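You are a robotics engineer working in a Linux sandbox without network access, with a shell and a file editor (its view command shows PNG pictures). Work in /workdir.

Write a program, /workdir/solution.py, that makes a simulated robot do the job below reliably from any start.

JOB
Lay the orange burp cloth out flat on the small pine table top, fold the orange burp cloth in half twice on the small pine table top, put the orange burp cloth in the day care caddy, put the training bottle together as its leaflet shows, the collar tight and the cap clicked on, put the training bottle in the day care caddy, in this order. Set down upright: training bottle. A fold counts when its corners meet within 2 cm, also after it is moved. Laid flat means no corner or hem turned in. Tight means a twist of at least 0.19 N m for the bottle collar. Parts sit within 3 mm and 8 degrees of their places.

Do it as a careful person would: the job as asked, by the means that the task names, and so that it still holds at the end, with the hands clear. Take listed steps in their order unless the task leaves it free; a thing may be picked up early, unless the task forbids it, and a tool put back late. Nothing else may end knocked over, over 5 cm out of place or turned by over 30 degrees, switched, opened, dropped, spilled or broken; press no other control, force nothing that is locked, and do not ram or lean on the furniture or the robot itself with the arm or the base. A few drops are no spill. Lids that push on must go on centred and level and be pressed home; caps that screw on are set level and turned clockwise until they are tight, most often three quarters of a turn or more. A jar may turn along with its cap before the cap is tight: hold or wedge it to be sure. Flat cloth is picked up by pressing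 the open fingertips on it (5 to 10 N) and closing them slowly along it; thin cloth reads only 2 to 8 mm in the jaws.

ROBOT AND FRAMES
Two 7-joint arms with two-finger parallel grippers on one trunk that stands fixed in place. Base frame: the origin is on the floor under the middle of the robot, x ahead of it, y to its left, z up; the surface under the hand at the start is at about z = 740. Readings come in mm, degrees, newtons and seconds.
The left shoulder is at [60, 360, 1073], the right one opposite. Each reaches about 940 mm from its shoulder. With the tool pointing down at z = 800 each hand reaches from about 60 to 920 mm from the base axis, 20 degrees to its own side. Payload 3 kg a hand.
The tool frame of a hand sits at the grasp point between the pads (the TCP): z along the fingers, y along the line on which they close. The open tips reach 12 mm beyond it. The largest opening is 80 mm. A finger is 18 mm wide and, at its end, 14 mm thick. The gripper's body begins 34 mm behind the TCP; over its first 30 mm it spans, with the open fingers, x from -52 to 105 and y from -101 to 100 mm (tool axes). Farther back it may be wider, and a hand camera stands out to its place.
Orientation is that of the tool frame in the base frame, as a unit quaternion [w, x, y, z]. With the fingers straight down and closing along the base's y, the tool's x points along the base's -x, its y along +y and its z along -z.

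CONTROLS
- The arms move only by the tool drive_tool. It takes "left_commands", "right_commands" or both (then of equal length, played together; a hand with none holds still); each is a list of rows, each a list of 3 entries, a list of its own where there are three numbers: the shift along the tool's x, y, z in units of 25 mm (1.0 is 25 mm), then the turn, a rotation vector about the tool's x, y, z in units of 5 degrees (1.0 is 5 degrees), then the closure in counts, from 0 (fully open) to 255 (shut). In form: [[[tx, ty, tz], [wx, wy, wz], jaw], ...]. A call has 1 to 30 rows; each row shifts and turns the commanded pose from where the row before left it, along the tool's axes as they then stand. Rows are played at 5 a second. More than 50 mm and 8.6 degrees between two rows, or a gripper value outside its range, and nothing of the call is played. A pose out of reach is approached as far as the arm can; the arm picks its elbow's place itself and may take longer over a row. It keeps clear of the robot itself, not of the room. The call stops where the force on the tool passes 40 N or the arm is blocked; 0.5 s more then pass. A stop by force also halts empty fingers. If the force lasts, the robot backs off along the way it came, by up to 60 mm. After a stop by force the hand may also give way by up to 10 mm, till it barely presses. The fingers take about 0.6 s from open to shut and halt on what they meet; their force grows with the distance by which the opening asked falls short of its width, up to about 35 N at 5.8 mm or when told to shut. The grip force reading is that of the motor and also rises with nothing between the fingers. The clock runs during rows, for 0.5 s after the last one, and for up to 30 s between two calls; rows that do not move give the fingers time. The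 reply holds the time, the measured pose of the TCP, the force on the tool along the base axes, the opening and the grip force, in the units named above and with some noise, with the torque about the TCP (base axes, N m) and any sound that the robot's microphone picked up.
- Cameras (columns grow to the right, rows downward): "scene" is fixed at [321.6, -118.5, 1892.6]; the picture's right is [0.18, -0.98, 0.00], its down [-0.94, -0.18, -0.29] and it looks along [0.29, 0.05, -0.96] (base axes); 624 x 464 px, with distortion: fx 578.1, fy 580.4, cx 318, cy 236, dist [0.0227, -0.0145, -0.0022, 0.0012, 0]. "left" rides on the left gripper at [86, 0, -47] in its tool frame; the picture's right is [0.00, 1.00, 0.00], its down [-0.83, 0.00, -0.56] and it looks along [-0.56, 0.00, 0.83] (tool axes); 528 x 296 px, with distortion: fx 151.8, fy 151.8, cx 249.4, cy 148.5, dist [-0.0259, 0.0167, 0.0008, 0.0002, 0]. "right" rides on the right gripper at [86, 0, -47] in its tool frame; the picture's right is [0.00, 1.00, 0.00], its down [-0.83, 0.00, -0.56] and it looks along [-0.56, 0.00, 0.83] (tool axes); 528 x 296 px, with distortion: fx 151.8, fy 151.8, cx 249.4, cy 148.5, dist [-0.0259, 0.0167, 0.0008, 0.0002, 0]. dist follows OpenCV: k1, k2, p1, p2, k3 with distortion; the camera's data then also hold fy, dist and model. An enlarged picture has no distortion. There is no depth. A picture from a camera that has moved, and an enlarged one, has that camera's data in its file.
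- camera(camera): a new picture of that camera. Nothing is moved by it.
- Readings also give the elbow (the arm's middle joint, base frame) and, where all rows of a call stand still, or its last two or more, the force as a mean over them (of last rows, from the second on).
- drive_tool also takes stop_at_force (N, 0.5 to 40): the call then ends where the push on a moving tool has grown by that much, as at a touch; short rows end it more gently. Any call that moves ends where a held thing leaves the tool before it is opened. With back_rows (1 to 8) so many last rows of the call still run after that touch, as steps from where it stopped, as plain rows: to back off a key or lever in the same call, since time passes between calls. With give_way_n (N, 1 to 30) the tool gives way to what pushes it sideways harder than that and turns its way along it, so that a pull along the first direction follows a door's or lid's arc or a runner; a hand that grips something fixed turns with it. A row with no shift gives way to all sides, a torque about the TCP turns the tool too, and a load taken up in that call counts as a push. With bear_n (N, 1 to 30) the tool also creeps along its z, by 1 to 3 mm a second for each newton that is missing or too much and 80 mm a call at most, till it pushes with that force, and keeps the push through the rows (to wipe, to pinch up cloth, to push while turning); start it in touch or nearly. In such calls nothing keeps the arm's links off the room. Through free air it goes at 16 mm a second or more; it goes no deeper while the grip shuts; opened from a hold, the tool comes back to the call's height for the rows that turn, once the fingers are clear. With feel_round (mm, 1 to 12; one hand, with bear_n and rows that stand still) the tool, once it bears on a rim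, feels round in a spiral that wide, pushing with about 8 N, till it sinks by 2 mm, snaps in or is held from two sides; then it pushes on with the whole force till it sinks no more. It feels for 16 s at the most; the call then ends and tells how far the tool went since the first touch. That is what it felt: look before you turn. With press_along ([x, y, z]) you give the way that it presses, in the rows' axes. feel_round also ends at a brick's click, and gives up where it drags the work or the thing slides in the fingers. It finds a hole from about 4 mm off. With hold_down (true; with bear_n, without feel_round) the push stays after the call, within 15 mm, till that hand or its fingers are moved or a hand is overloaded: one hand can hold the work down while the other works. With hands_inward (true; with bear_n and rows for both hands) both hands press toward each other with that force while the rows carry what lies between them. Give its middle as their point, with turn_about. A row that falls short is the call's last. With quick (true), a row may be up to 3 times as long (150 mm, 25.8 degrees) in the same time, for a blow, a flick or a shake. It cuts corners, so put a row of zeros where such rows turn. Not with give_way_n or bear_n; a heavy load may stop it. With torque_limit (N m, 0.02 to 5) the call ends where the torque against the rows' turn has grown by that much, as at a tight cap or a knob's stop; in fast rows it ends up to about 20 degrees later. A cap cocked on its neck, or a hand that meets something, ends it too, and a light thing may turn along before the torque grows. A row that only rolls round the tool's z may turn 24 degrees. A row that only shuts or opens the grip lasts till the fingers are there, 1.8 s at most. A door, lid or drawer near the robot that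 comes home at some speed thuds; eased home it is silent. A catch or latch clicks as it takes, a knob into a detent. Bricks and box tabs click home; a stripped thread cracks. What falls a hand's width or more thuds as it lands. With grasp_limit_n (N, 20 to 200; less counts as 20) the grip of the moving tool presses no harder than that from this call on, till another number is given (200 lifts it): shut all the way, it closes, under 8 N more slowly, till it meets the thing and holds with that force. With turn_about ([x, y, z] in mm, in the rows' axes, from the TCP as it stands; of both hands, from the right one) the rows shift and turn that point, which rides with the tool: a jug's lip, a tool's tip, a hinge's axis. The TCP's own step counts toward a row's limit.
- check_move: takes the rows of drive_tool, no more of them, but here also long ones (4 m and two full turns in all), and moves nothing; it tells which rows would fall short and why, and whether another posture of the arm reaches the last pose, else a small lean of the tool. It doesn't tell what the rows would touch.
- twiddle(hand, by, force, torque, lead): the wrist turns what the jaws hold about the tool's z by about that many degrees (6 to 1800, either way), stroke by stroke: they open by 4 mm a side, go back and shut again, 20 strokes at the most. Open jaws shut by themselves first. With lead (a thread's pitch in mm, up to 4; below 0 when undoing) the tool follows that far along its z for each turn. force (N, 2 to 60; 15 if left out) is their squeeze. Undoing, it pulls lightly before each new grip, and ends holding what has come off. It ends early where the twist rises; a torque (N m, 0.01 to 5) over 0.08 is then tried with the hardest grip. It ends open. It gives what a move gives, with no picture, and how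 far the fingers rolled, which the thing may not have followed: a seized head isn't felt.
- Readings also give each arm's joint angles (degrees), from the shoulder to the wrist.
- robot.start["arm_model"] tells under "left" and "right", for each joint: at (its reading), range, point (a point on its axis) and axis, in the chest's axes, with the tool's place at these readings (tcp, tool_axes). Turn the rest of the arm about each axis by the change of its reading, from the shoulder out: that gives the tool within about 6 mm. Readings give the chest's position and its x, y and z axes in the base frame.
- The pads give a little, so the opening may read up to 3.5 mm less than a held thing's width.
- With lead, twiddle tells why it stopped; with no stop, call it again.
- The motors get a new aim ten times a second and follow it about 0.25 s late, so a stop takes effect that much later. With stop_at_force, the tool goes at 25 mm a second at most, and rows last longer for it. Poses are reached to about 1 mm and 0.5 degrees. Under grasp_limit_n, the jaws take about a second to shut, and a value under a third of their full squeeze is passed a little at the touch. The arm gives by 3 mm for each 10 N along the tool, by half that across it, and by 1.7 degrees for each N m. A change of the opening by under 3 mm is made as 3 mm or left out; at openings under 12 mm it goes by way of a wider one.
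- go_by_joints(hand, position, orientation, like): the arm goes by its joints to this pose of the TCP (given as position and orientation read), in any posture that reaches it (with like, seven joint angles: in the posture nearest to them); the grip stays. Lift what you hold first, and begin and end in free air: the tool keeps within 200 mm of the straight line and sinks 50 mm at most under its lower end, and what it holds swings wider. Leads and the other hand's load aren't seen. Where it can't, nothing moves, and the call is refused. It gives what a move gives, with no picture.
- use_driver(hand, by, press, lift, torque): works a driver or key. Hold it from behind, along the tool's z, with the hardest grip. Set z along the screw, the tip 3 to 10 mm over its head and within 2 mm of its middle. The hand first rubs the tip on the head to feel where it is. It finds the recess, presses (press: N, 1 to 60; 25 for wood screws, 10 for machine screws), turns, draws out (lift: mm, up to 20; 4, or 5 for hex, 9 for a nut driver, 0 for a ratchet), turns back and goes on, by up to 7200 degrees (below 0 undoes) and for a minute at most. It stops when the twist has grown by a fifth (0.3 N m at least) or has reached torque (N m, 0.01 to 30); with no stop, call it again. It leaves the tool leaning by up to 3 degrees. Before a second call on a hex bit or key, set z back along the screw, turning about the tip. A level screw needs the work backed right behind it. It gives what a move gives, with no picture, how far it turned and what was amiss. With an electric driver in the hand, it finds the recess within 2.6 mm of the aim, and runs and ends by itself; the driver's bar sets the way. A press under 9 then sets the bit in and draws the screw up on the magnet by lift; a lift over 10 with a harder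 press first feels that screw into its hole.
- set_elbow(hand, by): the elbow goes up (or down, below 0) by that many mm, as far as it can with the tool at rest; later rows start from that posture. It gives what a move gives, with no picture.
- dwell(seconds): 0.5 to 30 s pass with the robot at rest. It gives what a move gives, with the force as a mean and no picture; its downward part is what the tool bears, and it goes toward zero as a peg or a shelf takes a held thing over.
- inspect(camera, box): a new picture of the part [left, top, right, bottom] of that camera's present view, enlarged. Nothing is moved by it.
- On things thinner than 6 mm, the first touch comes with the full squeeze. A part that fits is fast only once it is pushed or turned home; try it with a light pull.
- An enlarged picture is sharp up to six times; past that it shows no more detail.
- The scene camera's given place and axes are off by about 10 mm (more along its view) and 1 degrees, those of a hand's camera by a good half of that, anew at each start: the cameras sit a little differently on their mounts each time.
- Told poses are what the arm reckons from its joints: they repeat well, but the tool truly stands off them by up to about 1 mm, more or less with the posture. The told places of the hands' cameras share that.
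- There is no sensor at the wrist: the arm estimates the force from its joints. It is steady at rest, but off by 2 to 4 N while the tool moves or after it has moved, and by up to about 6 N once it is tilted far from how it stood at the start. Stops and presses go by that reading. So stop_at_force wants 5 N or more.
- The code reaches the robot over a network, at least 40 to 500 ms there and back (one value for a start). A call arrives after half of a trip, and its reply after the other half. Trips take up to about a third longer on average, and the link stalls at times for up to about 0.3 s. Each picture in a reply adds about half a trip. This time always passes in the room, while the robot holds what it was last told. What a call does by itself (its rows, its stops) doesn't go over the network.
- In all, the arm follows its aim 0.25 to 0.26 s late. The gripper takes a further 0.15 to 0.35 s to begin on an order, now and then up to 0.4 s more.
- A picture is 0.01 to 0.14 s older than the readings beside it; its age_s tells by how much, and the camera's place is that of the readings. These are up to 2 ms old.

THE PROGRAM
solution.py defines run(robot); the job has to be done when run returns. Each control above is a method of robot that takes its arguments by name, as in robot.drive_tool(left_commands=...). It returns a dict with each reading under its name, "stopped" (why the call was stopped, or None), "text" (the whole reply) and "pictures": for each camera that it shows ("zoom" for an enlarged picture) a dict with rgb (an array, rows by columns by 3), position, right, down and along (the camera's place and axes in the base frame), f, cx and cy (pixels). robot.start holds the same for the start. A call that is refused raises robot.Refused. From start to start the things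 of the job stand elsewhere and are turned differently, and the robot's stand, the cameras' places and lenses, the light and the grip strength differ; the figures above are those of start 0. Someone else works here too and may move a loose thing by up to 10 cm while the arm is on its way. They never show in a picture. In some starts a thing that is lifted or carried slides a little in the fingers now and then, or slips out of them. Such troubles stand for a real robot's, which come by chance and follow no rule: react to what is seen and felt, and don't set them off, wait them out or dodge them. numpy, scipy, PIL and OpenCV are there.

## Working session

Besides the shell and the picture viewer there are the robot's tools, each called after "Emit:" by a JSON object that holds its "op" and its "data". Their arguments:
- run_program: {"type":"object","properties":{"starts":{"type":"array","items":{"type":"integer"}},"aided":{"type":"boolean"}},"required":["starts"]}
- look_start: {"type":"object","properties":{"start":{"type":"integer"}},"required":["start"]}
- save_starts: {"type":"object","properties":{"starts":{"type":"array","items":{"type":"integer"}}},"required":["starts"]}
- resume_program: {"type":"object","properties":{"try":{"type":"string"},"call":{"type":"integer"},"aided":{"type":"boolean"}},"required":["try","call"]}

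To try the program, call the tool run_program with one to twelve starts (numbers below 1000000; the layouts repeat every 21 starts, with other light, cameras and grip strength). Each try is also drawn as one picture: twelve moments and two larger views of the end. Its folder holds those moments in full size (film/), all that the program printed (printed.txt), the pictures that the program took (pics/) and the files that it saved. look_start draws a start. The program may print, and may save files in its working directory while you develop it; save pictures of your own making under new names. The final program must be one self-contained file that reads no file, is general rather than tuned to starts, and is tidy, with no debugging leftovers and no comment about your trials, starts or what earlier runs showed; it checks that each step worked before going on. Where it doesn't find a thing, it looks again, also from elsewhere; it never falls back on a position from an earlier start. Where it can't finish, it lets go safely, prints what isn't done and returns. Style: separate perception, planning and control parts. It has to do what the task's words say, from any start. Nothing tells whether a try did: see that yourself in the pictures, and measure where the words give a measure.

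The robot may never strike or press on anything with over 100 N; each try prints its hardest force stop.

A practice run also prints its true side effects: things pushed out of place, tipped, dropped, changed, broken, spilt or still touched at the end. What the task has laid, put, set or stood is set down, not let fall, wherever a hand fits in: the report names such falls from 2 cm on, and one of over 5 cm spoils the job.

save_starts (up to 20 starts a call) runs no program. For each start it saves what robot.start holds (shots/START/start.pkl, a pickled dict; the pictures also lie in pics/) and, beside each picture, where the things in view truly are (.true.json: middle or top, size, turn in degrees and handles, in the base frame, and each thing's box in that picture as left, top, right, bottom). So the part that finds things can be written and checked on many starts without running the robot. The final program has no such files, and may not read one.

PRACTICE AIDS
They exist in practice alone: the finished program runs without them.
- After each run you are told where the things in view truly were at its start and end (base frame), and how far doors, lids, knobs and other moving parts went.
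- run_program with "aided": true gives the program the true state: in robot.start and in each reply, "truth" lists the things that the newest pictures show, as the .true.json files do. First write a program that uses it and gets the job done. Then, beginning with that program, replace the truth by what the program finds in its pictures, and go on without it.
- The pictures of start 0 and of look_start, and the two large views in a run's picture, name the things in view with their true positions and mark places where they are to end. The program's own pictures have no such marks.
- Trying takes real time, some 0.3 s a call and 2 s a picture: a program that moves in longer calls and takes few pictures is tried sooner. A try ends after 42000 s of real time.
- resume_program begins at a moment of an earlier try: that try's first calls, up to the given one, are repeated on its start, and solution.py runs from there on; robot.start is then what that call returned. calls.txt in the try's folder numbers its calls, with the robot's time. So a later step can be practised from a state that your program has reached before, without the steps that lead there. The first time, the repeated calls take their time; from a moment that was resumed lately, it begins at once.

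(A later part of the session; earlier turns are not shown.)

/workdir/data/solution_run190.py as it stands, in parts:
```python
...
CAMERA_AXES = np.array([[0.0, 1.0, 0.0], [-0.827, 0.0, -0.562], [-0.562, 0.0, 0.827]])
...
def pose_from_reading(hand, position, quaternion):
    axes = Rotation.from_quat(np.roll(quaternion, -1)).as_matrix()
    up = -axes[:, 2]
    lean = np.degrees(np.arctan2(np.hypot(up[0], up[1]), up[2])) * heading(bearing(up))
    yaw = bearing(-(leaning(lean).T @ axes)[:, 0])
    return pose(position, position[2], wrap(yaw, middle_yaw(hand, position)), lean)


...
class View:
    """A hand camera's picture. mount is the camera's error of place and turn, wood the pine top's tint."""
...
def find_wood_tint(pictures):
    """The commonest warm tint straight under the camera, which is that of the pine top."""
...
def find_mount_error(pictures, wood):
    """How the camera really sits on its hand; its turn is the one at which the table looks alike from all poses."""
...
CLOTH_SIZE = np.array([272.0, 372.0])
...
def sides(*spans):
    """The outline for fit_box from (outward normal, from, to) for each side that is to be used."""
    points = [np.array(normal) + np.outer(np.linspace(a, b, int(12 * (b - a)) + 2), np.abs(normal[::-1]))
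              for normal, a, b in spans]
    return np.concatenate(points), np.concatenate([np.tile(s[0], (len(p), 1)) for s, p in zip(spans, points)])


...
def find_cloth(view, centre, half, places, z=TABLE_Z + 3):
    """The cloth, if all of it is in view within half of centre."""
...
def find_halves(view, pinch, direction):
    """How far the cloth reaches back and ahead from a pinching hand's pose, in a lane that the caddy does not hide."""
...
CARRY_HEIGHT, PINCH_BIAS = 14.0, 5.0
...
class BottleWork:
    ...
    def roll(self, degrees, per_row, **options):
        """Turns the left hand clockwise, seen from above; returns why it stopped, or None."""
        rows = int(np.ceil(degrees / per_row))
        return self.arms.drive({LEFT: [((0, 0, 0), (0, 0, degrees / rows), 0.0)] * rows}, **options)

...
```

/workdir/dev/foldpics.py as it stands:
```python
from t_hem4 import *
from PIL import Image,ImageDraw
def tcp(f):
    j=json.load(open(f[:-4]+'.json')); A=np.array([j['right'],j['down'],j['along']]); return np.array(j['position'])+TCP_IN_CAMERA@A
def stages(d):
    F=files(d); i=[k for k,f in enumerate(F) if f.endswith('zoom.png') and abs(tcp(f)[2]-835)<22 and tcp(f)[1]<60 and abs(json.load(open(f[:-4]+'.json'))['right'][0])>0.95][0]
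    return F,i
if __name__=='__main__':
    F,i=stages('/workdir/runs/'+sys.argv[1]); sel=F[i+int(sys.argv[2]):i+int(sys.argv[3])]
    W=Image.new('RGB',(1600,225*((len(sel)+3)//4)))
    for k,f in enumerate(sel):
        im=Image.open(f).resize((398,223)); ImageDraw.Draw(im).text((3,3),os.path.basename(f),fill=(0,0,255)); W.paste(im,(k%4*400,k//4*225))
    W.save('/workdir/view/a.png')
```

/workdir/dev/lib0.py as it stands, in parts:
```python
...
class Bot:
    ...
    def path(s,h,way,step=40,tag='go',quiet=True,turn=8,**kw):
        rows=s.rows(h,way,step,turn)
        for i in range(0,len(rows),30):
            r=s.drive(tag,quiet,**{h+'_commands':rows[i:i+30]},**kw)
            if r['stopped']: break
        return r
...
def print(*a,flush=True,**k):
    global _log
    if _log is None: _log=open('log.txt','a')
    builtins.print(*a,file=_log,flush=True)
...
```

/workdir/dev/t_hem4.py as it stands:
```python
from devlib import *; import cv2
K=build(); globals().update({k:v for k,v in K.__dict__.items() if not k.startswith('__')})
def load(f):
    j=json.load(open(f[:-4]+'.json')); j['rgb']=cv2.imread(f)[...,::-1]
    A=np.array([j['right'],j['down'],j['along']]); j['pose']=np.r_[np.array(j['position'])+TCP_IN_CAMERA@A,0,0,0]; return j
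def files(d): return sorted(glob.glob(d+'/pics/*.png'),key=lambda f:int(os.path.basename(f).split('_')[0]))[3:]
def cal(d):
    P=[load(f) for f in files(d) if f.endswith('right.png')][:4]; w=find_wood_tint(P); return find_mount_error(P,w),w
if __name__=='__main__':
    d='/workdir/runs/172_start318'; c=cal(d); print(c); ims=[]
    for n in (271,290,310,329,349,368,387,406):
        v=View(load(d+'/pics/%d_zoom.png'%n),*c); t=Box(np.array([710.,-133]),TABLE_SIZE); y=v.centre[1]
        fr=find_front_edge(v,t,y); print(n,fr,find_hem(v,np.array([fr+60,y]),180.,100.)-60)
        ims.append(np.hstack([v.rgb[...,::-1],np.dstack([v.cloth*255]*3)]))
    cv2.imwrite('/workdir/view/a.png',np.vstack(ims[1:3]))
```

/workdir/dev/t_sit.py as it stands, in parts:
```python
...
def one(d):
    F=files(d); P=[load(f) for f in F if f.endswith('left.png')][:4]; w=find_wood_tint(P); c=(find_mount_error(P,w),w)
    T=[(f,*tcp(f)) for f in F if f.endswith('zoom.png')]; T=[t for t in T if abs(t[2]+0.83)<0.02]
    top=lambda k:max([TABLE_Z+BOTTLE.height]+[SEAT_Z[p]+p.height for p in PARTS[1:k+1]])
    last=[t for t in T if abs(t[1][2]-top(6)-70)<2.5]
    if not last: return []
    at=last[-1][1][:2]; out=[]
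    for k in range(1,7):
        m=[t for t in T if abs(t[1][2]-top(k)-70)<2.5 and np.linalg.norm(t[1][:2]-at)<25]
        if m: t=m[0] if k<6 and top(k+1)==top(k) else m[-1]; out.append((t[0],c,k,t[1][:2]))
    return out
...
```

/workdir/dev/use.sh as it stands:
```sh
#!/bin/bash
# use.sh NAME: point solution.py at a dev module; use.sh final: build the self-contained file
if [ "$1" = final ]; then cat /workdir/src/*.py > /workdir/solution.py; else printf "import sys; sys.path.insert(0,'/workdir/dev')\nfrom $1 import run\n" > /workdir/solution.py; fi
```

View /workdir/view/b.png

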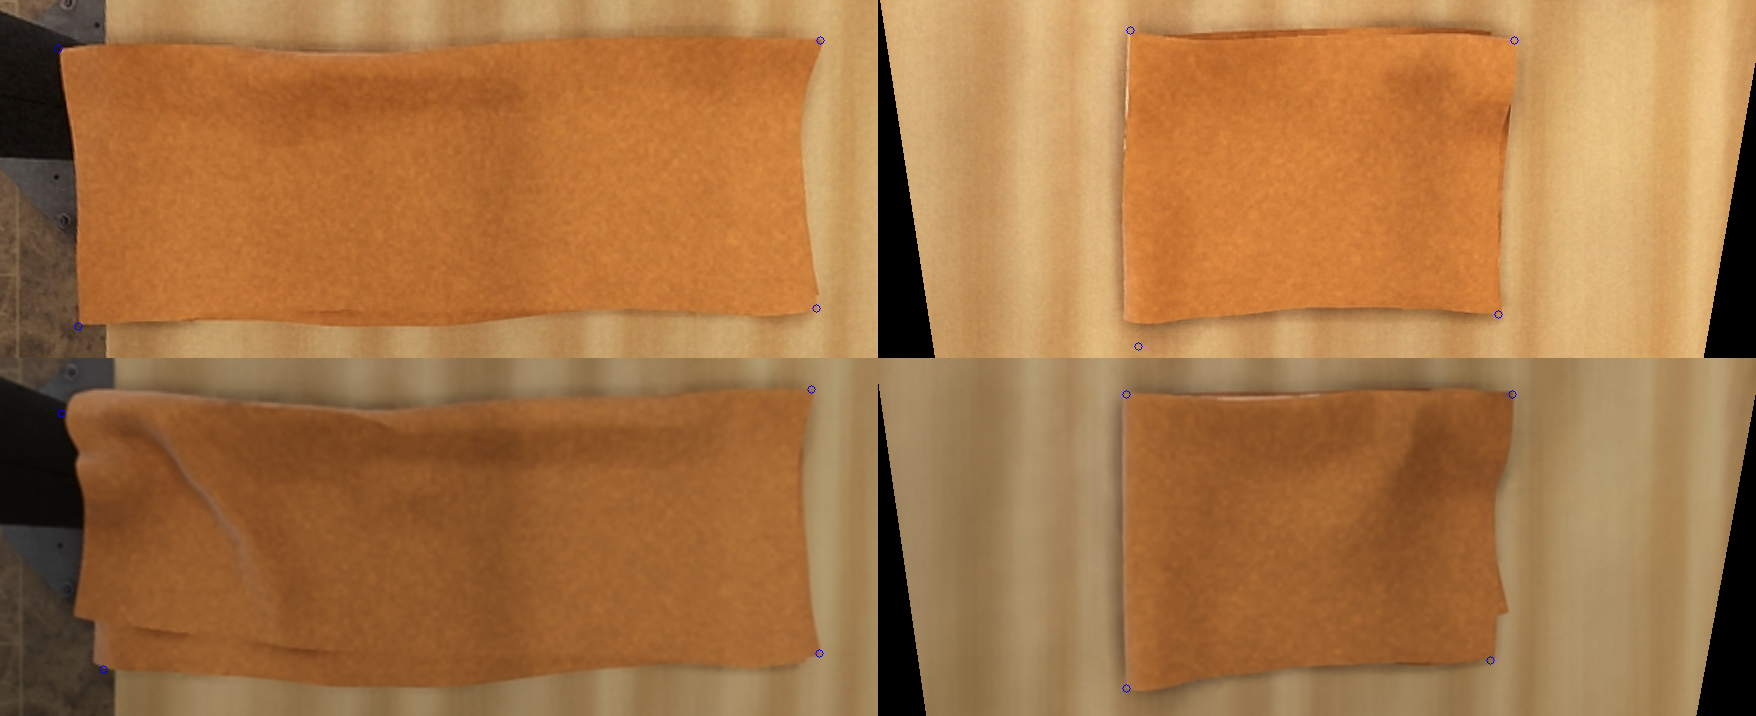

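View /workdir/view/a.png

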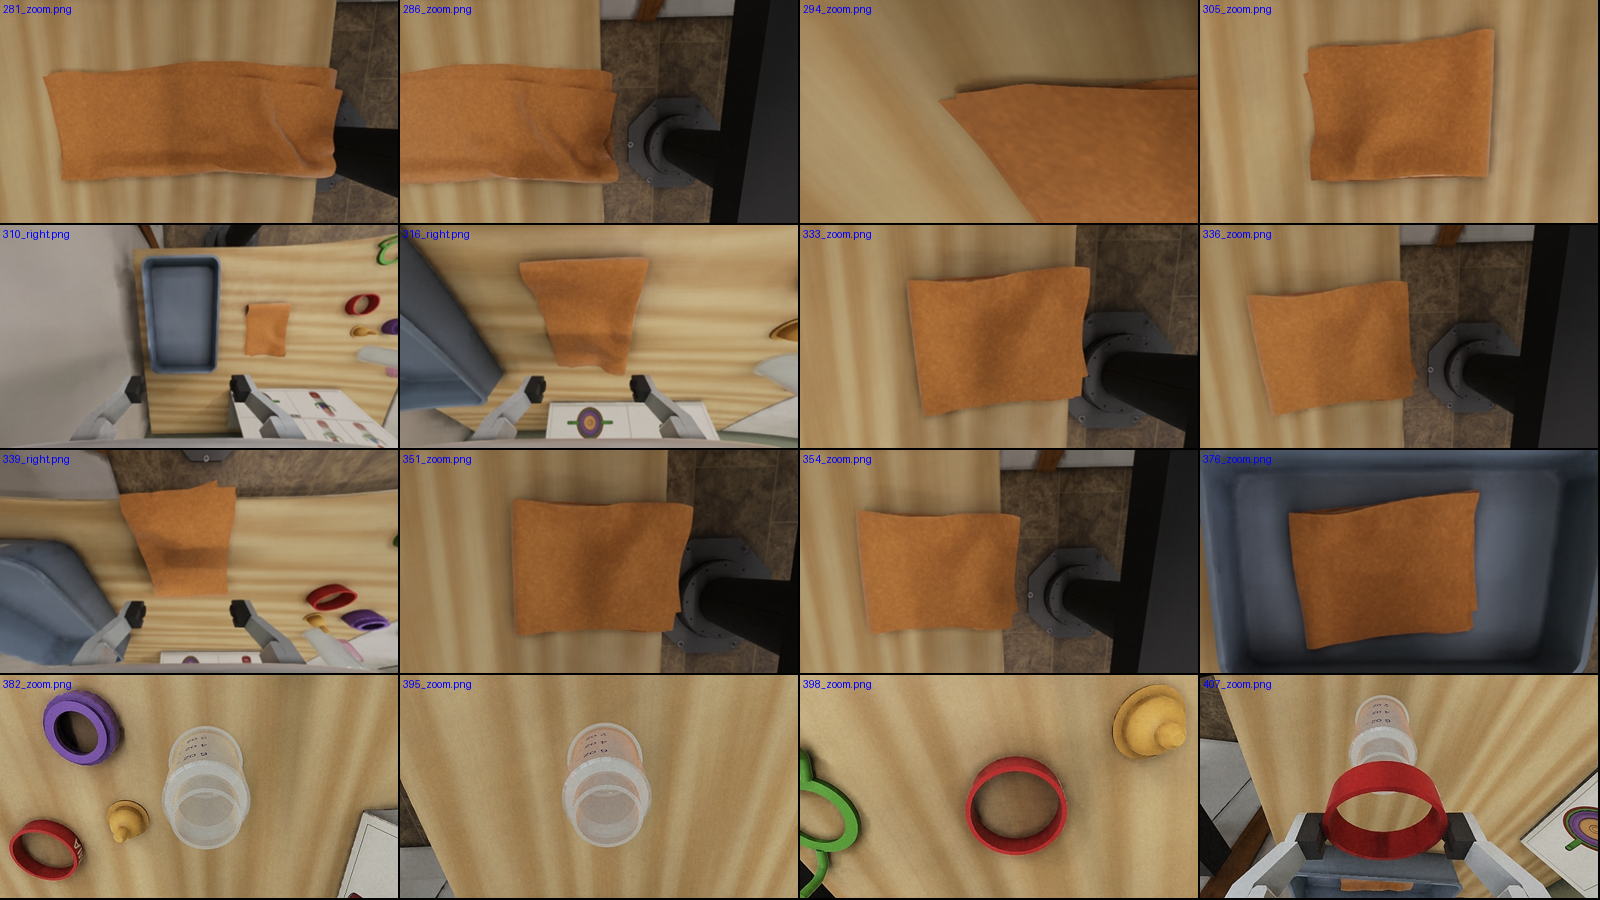

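```bash
cd /workdir/dev; python foldpics.py 191_start376 -17 -1; cat ../src/30_vision.py | sed -n 1,140p; sed -n 372,404p ../src/50_planning.py
```

```text
# ======================================================================================
# Perception: cameras and colours
# ======================================================================================

@dataclass(frozen=True)
class Colour:
    """A sector in the plane of log(red/green) and log(blue/green), with the pine top at its origin."""
    hue: float
    spread: float
    weakest: float
    strongest: float = 9.0


def ramp(value, threshold, width):
    return np.clip(0.5 + (value - threshold) / width, 0, 1)


class Grid:
    """A level lattice of points over a rectangle; the first index runs along x, the second along y."""

    def __init__(self, low, high, pitch):
        self.low, self.pitch = np.array(low, float), pitch
        steps = [np.arange(a, b, pitch) for a, b in zip(low, high)]
        self.xy = np.stack(np.meshgrid(*steps, indexing="ij"), -1)

    @classmethod
    def around(cls, centre, half, pitch):
        return cls(np.asarray(centre)[:2] - half, np.asarray(centre)[:2] + half + pitch / 2, pitch)

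    def locate(self, pixels):
        """Positions of OpenCV's (column, row) points in an image over this grid."""
        return self.low + self.pitch * np.asarray(pixels, float).reshape(-1, 2)[:, ::-1]

    def best(self, scores):
        """The position and the value of the highest score."""
        index = np.unravel_index(np.nan_to_num(scores, nan=-1e9).argmax(), scores.shape)
        return self.xy[index], scores[index]


class View:
    """A hand camera's picture. mount is the camera's error of place and turn, wood the pine top's tint."""

    def __init__(self, picture, mount=np.zeros(6), wood=np.zeros(2)):
        told = np.array([picture["right"], picture["down"], picture["along"]], float)
        self.axes = Rotation.from_rotvec(mount[3:], degrees=True).as_matrix() @ told
        self.centre = picture["pose"][:3] - (TCP_IN_CAMERA + mount[:3]) @ self.axes
        self.focal = np.array([picture["f"], picture.get("fy", picture["f"])], float)
        self.principal = np.array([picture["cx"], picture["cy"]], float)
        self.distortion = np.array(picture.get("dist", np.zeros(5)), float)
        self.rgb, self.wood = np.asarray(picture["rgb"], np.float32), wood

    @cached_property
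    def log_colour(self):
        return np.log(cv2.GaussianBlur(self.rgb, (0, 0), 0.7) + 6.0)

    @cached_property
    def tint(self):
        return (self.log_colour[..., [0, 2]] - self.log_colour[..., [1]] - self.wood).astype(np.float32)

    def likeness(self, colour):
        """For each pixel, from 0 to 1, how well it has that colour."""
        strength = np.linalg.norm(self.tint, axis=2)
        off_hue = np.abs(wrap(np.degrees(np.arctan2(self.tint[..., 1], self.tint[..., 0])) - colour.hue))
        return (ramp(strength, colour.weakest, colour.weakest) * ramp(-strength, -colour.strongest, 0.15)
                * ramp(-off_hue, -colour.spread, 15.0))

    @cached_property
    def wooden(self):
        """For each pixel, from 0 to 1, how well it looks like the pine top."""
        tinted = ramp(-np.linalg.norm(self.tint, axis=2), -0.16, 0.1)
        light = self.log_colour[..., 1]
        usual = np.percentile(light[tinted >= min(0.5, tinted.max())], 70)
        return tinted * ramp(light, usual - 0.4, 0.5)

    @cached_property
    def redness(self):
        """For each pixel, how much redder it is than pine and than anything grey."""
        return self.tint[..., 0] + 0.38 * self.tint[..., 1]

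    @cached_property
    def cloth(self):
        """For each pixel, from 0 to 1, how well it looks like the cloth, which pales where it is bright."""
        red = np.exp(self.log_colour[..., 0])
        reddish = ramp(self.redness, np.interp(red, (76, 196), (0.11, 0.052)), 0.06) * ramp(-self.redness, -0.5, 0.1)
        glaring = ramp(red, 215, 20) * self.likeness(Colour(-55, 35, 0.2))
        return np.maximum(reddish * ramp(-self.tint[..., 1], -0.28, 0.1), glaring)

    @cached_property
    def orange(self):
        """For each pixel, from 0 to 1, whether it has the cloth's full colour, which the brown floor falls short of."""
        return ramp(self.tint[..., 0] - self.tint[..., 1], 0.28, 0.2)

    def project(self, xy, z):
        """Pixels of the points xy (..., 2) at height z; far off the picture for points that are out of view."""
        local = (xy - self.centre[:2]) @ self.axes[:, :2].T + np.multiply.outer(z - self.centre[2], self.axes[:, 2])
        depth = np.maximum(local[..., 2], 1e-3)
        x, y = np.clip(local[..., 0] / depth, -3, 3), np.clip(local[..., 1] / depth, -3, 3)
        k1, k2, p1, p2, k3 = self.distortion
        r2 = x * x + y * y
        gain = 1 + r2 * (k1 + r2 * (k2 + r2 * k3))
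        bent = np.stack([x * gain + 2 * p1 * x * y + p2 * (r2 + 2 * x * x),
                         y * gain + p1 * (r2 + 2 * y * y) + 2 * p2 * x * y], -1)
        return bent * self.focal + self.principal

    def sample(self, image, xy, z=TABLE_Z, lowest=BEYOND_FINGERS):
        """The values of image at the points xy (..., 2) at height z; NaN where the camera cannot see them."""
        pixels = self.project(xy, z).astype(np.float32)
        rows = max(1, int(self.principal[1] + lowest * self.focal[1]))
        values = cv2.remap(np.ascontiguousarray(image[:rows], np.float32), pixels.reshape(-1, pixels.shape[-2], 2),
                           None, cv2.INTER_LINEAR, borderValue=(np.nan,) * 4)
        return values.reshape(pixels.shape[:-1] + image.shape[2:])


def find_wood_tint(pictures):
    """The commonest warm tint straight under the camera, which is that of the pine top."""
    views = [View(picture) for picture in pictures]
    tints = np.concatenate([v.sample(v.tint, Grid.around(v.centre + [120, 0, 0], 250, 4.0).xy).reshape(-1, 2)
                            for v in views])
    tints = tints[np.isfinite(tints[:, 0])]
    warm = tints[(tints[:, 1] < -0.18) & (tints[:, 0] < 0.36)]
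    if len(warm) < 500:
        raise Trouble("a hand camera does not see the pine table")
    tint = np.median(warm, axis=0)
    for _ in range(5):
        tint = np.mean(tints[np.linalg.norm(tints - tint, axis=1) < 0.1], axis=0)
    return tint


def blur_within(values, valid, sigma):
    weight = cv2.GaussianBlur(valid.astype(np.float32), (0, 0), sigma)
    return cv2.GaussianBlur(np.where(valid, values, 0).astype(np.float32), (0, 0), sigma) / (weight + 1e-6)


def find_mount_shift(pictures):
    """How far the black finger pads stand off their usual place before the camera, in pictures of the open hand."""
    top, left = int(pictures[0]["cy"]) + 15, int(pictures[0]["cx"]) - 135
    bright = np.max([np.mean(p["rgb"], axis=2) for p in pictures], axis=0)[top:top + 115, left:left + 270]
    dark = ndimage.binary_opening(bright < 0.47 * np.median(bright), iterations=2)


def plan_spreading(scene, cloth, flat):
    """The next pull, hand -> way, on the diagonal that needs it most; by one hand if there is no room for two."""
    misses = np.linalg.norm(cloth.corners - flat.corners, axis=1)
    for right, left in sorted(((0, 2), (1, 3)), key=lambda pair: (
            np.linalg.norm(cloth.corners[pair[0]] - cloth.corners[pair[1]]) - misses[[*pair]].max())):
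        ways = {hand: way for hand, index in ((LEFT, left), (RIGHT, right))
                if (way := plan_corner_pull(scene, hand, cloth, flat, index))}
        wrists = [way[0][:3] - 200 * tool_axes(way[0])[:, 2] for way in ways.values()]
        if len(ways) == 2 and np.linalg.norm(wrists[0] - wrists[1]) > 270:
            return ways
        for hand, (start, goal) in ways.items():
            if (goal - start)[:2] @ unit(start[:2] - cloth.corners.mean(0)) > 25:
                return {hand: [start, goal]}
    raise Trouble("there is no room for the hands at the cloth's corners")


def plan_first_fold(scene, cloth):
    """For each hand, the pinch on the cloth's middle line, then the way that lays both halves down together."""
    middles = {RIGHT: cloth.corners[:2].mean(0), LEFT: cloth.corners[2:].mean(0)}
    across = unit(middles[LEFT] - middles[RIGHT])
    along, points, ways = turned(across, -90.0), scene.obstacles(), {}
    stations = ((0, 0), (0, 135), (-130, 135), (-130, 118), (-80, 98), (30, 30), (70, 11), (100, 19))
    for hand, outward in ((LEFT, across), (RIGHT, -across)):
        options = ([pose(middles[hand] + (ahead - PINCH_BIAS) * along - inset * outward, ON_CLOTH_Z + 0.15 * lean + up,
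                         bearing(-outward), -lean * outward) for ahead, up in stations]
                   for inset in (16, 24, 32) for lean in (0, 8, 16, 22))
        ways[hand] = first_clear(hand, options, points, hand_boxes(48.0))
        if ways[hand] is None:
            raise Trouble(f"there is no room for the {hand} hand at the cloth")
    return ways
```

View /workdir/view/a.png

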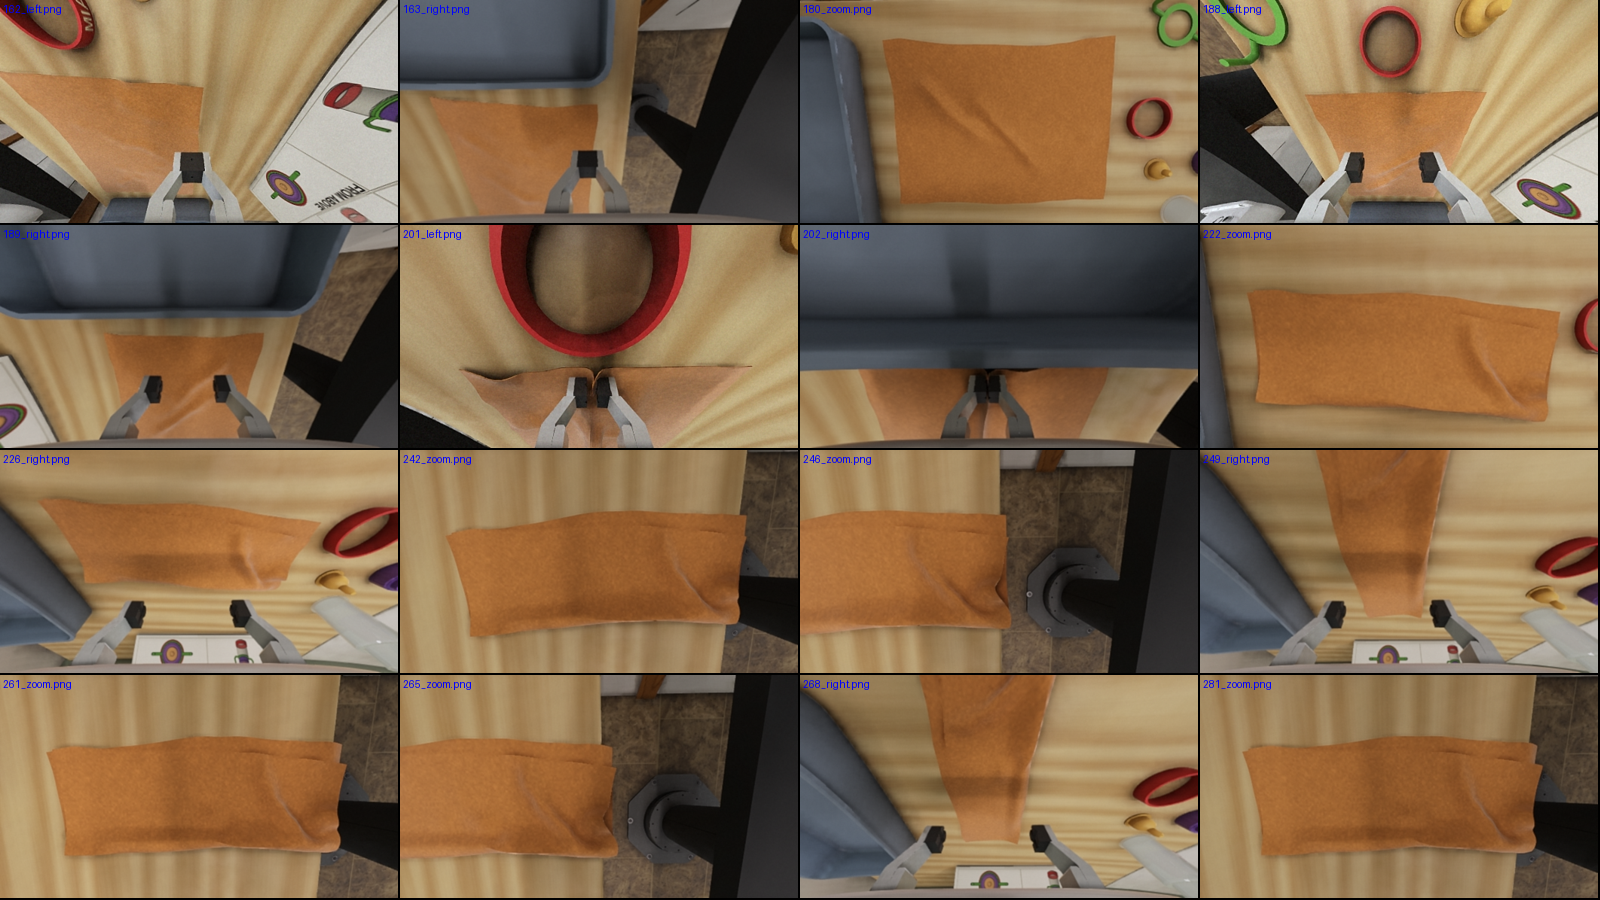

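```bash
cd /workdir/dev; grep -n "PINCH_BIAS\|^CLOTH_SIZE" ../src/*.py | head -4; cat > pin.py <<'E'
from foldpics import *
def calh(d,h):
    P=[load(f) for f in files(d) if f.endswith(h+'.png')][:4]; w=find_wood_tint(P); return find_mount_error(P,w),w
def handpose(f,h):
    j=json.load(open(f[:-4]+'.json')); A=np.array([j['right'],j['down'],j['along']]); T=A.T@CAMERA_AXES
    U,_,V=np.linalg.svd(T); q=np.roll(Rotation.from_matrix(U@V).as_quat(),1); return pose_from_reading(h,tcp(f),q)
def one(d):
    F=files(d); C={h:calh(d,h) for h in('left','right')}; out=[]
    P=[k for k,f in enumerate(F) if not f.endswith('zoom.png') and tcp(f)[2]<765]
    for k in P:
        z=max(i for i in range(k) if F[i].endswith('zoom.png')); v=View(load(F[z]),*C['right']); cl=find_cloth(v,v.centre[:2],np.array([190,240.]),{})
        h='left' if F[k].endswith('left.png') else 'right'
        if cl is None: out.append('%s none'%h); continue
        n,f=find_halves(View(load(F[k]),*C[h]),handpose(F[k],h),cl.box.yaw)
        c=cl.corners; sides=np.linalg.norm(np.roll(c,-1,0)-c,axis=1)-np.tile(CLOTH_SIZE,2); dg=np.linalg.norm(c[:2]-c[2:],axis=1)-np.linalg.norm(CLOTH_SIZE)
        out.append(('\n   %s area %.3f sides %s diag %s | '%(os.path.basename(F[z])[:3],cl.area/CLOTH_SIZE.prod(),sides.round().astype(int),dg.round().astype(int)) if h=='left' else '')+'%s sum %.1f diff %.1f'%(h[0],n+f,f-n-2*PINCH_BIAS))
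    return d[-3:]+' '.join(out)
if __name__=='__main__':
    from multiprocessing import Pool
    for s in Pool(4).map(one,sorted(glob.glob('/workdir/runs/186_*')+glob.glob('/workdir/runs/19[01]_*'))): print(s.replace('\n','',1))
E
timeout 560 python pin.py
```

```text
../src/40_things.py:10:CLOTH_SIZE = np.array([272.0, 372.0])
../src/50_planning.py:10:CARRY_HEIGHT, PINCH_BIAS = 14.0, 5.0
../src/50_planning.py:397:        options = ([pose(middles[hand] + (ahead - PINCH_BIAS) * along - inset * outward, ON_CLOTH_Z + 0.15 * lean + up,
../src/70_cloth.py:114:        return near + far > 229 - slack and abs(far - near - 2 * PINCH_BIAS) < 8 + slack
352   171 area 0.964 sides [-4 -3 -1 -5] diag [-9  0] | l sum 233.1 diff -5.9 r sum 231.7 diff -1.3
353   169 area 0.971 sides [-2  1 -1 -6] diag [-4 -2] | l sum 236.9 diff -2.5 r sum 237.4 diff -4.1
354   213 area 0.986 sides [-5 -3  4 -1] diag [-2 -2] | l sum 240.1 diff 4.3 r sum 235.2 diff -0.1
355   206 area 0.974 sides [-3  0  1 -1] diag [-2  0] | l sum 232.4 diff -4.5 r sum 238.7 diff -0.3
356   155 area 0.977 sides [-7 -4  2 -3] diag [-7 -2] | l sum 234.2 diff -1.2 r sum 233.3 diff -1.9
357   170 area 0.973 sides [-4 -1  0 -4] diag [-5 -2] | l sum 237.0 diff -3.9 r sum 232.9 diff -2.2
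358   174 area 0.977 sides [ 1 -1  0 -4] diag [-5  1] | l sum 234.3 diff -4.8 r sum 235.4 diff -1.3
359   202 area 0.976 sides [-5  0  2 -3] diag [-6  2] | l sum 230.2 diff -7.7 r sum 235.6 diff -3.0
360   207 area 0.975 sides [-1 -1 -1 -3] diag [-4  0] | l sum 234.5 diff -3.3 r sum 236.5 diff 0.9
361   187 area 0.973 sides [-2 -1 -1 -5] diag [-4 -2] | l sum 234.5 diff -3.7 r sum 235.8 diff -3.0
362   151 area 0.980 sides [-6  1  1 -1] diag [-4  1] | l sum 237.5 diff 3.9 r sum 237.5 diff -1.1
363   152 area 0.973 sides [-3 -2  0 -3] diag [-6  1] | l sum 238.6 diff 2.6 r sum 234.2 diff 1.4
364   195 area 0.980 sides [-3  0 -1 -1] diag [-5  2] | l sum 235.7 diff -4.2 r sum 236.2 diff -1.5
365   169 area 0.980 sides [-2 -2  0 -5] diag [-4 -3] | l sum 235.4 diff -1.8 r sum 236.4 diff -4.8
366   189 area 0.972 sides [ 0 -2  1 -4] diag [-6  1] | l sum 237.4 diff -5.5 r sum 234.0 diff -1.5
367   233 area 0.980 sides [-6 -4  5 -1] diag [-5  1] | l sum 238.5 diff 2.8 r sum 232.8 diff -4.0
368   152 area 0.975 sides [-6  0  1 -4] diag [-5 -1] | l sum 237.3 diff 0.7 r sum 234.1 diff -2.9
369   204 area 0.974 sides [ 0 -1 -1 -2] diag [-4  1] | l sum 232.7 diff -3.6 r sum 237.3 diff -1.6
370   208 area 0.977 sides [-2  1  0 -2] diag [-5  3] | l sum 234.8 diff -3.6 r sum 180.8 diff 22.6 
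   266 area 0.992 sides [-4  1  4 -5] diag [-5  1] | l sum 235.4 diff -3.2 r sum 184.7 diff -5.0 
   344 area 0.998 sides [ 1 -2  2 -4] diag [-5  2] | l sum 233.8 diff 3.5 r sum 208.4 diff -10.9 
   376 area 0.988 sides [ 0 -5  4 -6] diag [-6  0] | l sum 235.1 diff -2.2 r sum 201.9 diff -9.7 
   430 area 0.998 sides [-9  3  4 -4] diag [-4  0] | l sum 235.9 diff -1.5 r sum 228.2 diff 4.9
371   202 area 0.971 sides [ 1 -3  0 -2] diag [-3 -1] | l sum 230.7 diff -4.5 r sum 231.4 diff -3.4
372   219 area 0.969 sides [-1 -1 -1 -7] diag [-8  0] | l sum 235.7 diff -4.5 r sum 237.0 diff 2.2
373   174 area 0.979 sides [-1  0  0 -4] diag [-7  4] | l sum 236.8 diff -4.7 r sum 236.8 diff -3.1
374   169 area 0.980 sides [-1  1  0 -4] diag [-4  1] | l sum 238.5 diff -2.5 r sum 231.6 diff 10.9 
   228 area 0.992 sides [-3 -5  1 -3] diag [-4 -3] | l sum 238.2 diff 3.0 r sum 234.7 diff 2.3
375   216 area 0.970 sides [-7 -1  1 -4] diag [-4 -4] | l sum 236.3 diff -4.4 r sum 232.8 diff -3.9
376   180 area 0.963 sides [-2 -1 -4 -7] diag [-6 -4] | l sum 231.0 diff 6.9 r sum 237.3 diff -1.9
377   150 area 0.987 sides [-6 -1  5 -3] diag [-6  2] | l sum 234.6 diff 1.6 r sum 235.7 diff -0.8
378   203 area 0.975 sides [-1 -6  2 -1] diag [-5  0] | l sum 236.6 diff -2.1 r sum 234.4 diff -1.9
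379   180 area 0.976 sides [ 1 -2  0 -5] diag [-5  0] | l sum 234.2 diff -3.6 r sum 238.1 diff 2.1
380   204 area 0.966 sides [-5  0 -2 -2] diag [-5 -1] | l sum 233.5 diff -5.1 r sum 235.7 diff -4.6
381   207 area 0.983 sides [-1  2  0 -2] diag [-4  4] | l sum 233.6 diff -5.1 r sum 236.2 diff -4.7
382   218 area 0.971 sides [-2  0 -1 -7] diag [-6 -1] | l sum 235.8 diff -4.3 r sum 235.6 diff -4.0
383   278 area 0.980 sides [-7 -1  4 -2] diag [-5  1] | l sum 237.5 diff 1.4 r sum 235.5 diff -2.8
384   152 area 0.974 sides [-3  0 -1 -4] diag [-8  2] | l sum 233.7 diff -5.3 r sum 235.2 diff -2.1
385   169 area 0.979 sides [-3  0  0 -1] diag [-3  1] | l sum 235.9 diff -2.5 r sum 237.2 diff -1.4
386   170 area 0.978 sides [-2 -1 -1 -4] diag [-6  0] | l sum 234.4 diff -5.3 r sum 236.2 diff -3.1
387   196 area 0.969 sides [ 0 -2 -1 -4] diag [-6  0] | l sum 234.8 diff 0.7 r sum 235.6 diff 2.0
```

```bash
cd /workdir; python -c "
from PIL import Image
W=Image.new('RGB',(1600,900))
for k,n in enumerate(['180_zoom','188_left','201_left','222_zoom']): W.paste(Image.open('runs/191_start376/pics/%s.png'%n).resize((798,448),Image.LANCZOS),(k%2*800,k//2*450))
W.save('view/a.png')"; sed -n 178,224p runs/191_start376/calls.txt | tr '\n' ';'
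```

```text
178 265.9 s drive_tool;179 266.9 s drive_tool;180 268.5 s drive_tool;181 269.5 s drive_tool;182 272.8 s drive_tool;183 274.2 s drive_tool;184 275.7 s drive_tool;185 279.2 s drive_tool;186 280.2 s drive_tool;187 280.3 s inspect;188 281.4 s drive_tool;189 282.5 s drive_tool;190 283.7 s drive_tool;191 283.8 s camera;192 285.0 s drive_tool;193 286.2 s drive_tool;194 288.6 s drive_tool;195 289.6 s drive_tool;196 291.0 s drive_tool;197 296.1 s drive_tool;198 297.9 s drive_tool;199 298.9 s drive_tool;200 300.3 s drive_tool;201 301.5 s drive_tool;202 303.0 s go_by_joints;203 304.4 s drive_tool;204 305.1 s drive_tool;205 305.2 s inspect;206 306.9 s drive_tool;207 307.8 s go_by_joints;208 308.8 s drive_tool;209 308.9 s inspect;210 312.5 s drive_tool;211 313.5 s drive_tool;212 313.6 s camera;213 314.8 s drive_tool;214 316.0 s drive_tool;215 318.6 s drive_tool;216 319.6 s drive_tool;217 321.0 s drive_tool;218 321.9 s drive_tool;219 323.3 s drive_tool;220 324.5 s drive_tool;221 328.1 s drive_tool;222 329.0 s drive_tool;223 329.1 s inspect;224 330.8 s drive_tool;
```

View /workdir/view/a.png

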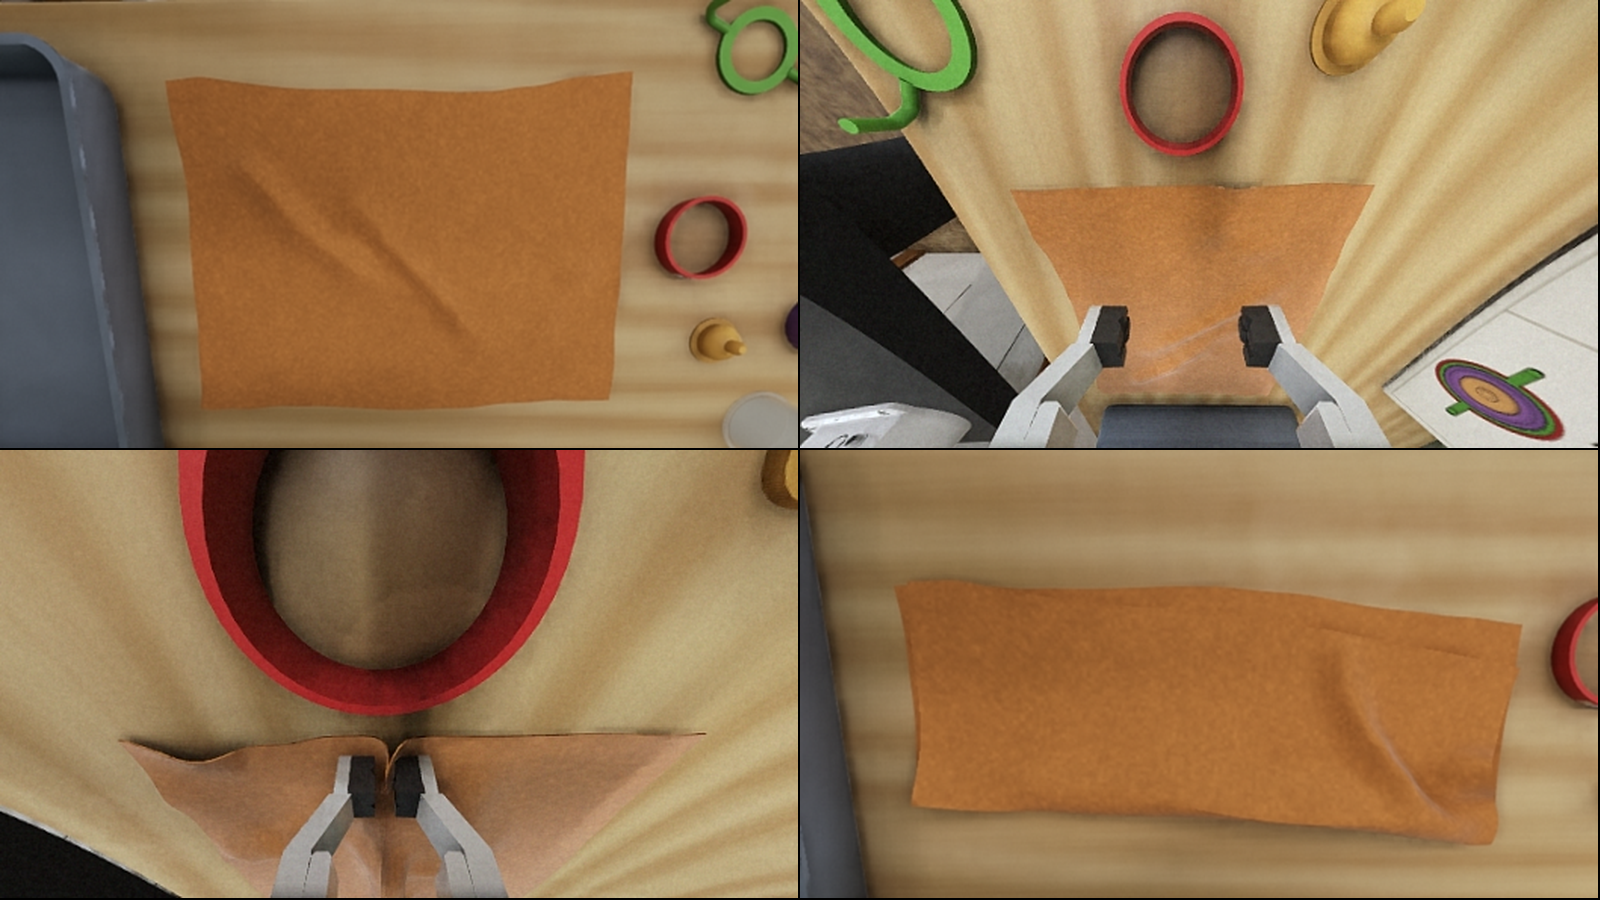

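```bash
cd /workdir; sed -n 118,160p runs/191_start376/calls.txt | tr '\n' ';'; cd dev; cat > pin2.py <<'E'
from pin import *
d='/workdir/runs/'+sys.argv[1]; F=files(d); P=[f for f in F if f.endswith(sys.argv[2]+'.png') and tcp(f)[2]<765]
W=Image.new('RGB',(1590,600))
for k,f in enumerate(P[:6]): W.paste(Image.open(f),(k%3*530,k//3*300)); print(f,handpose(f,sys.argv[2]).round(1))
W.save('/workdir/view/a.png')
E
python pin2.py 190_start370 right; cd ..; dev/use.sh peek
```

```text
118 157.1 s drive_tool;119 159.7 s drive_tool;120 160.7 s drive_tool;121 166.1 s drive_tool;122 167.1 s drive_tool;123 168.2 s drive_tool;124 169.4 s drive_tool;125 173.0 s drive_tool;126 174.2 s drive_tool;127 174.2 s inspect;128 175.6 s drive_tool;129 179.2 s drive_tool;130 180.5 s drive_tool;131 181.9 s drive_tool;132 185.5 s drive_tool;133 187.4 s drive_tool;134 187.5 s camera;135 187.6 s camera;136 188.8 s drive_tool;137 190.0 s drive_tool;138 192.6 s drive_tool;139 195.2 s drive_tool;140 196.2 s drive_tool;141 197.8 s drive_tool;142 198.7 s drive_tool;143 200.1 s drive_tool;144 201.3 s drive_tool;145 203.9 s drive_tool;146 205.4 s drive_tool;147 206.6 s drive_tool;148 210.2 s drive_tool;149 211.3 s drive_tool;150 211.4 s inspect;151 212.7 s drive_tool;152 216.4 s drive_tool;153 217.6 s drive_tool;154 219.0 s drive_tool;155 221.2 s drive_tool;156 222.3 s drive_tool;157 222.4 s camera;158 222.6 s camera;159 223.8 s drive_tool;160 225.4 s drive_tool;/workdir/runs/190_start370/pics/229_right.png [ 537.4 -185.   755.3   90.3   -0.3   15.4]
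/workdir/runs/190_start370/pics/283_right.png [ 534.7 -184.9  755.4   90.7   -0.3   15.8]
/workdir/runs/190_start370/pics/364_right.png [ 535.1 -182.8  755.3   90.3    0.    15.8]
/workdir/runs/190_start370/pics/393_right.png [ 535.9 -183.4  755.3   90.7   -0.5   15.5]
/workdir/runs/190_start370/pics/450_right.png [ 531.7 -182.1  755.4   89.8   -0.2   15.8]
```

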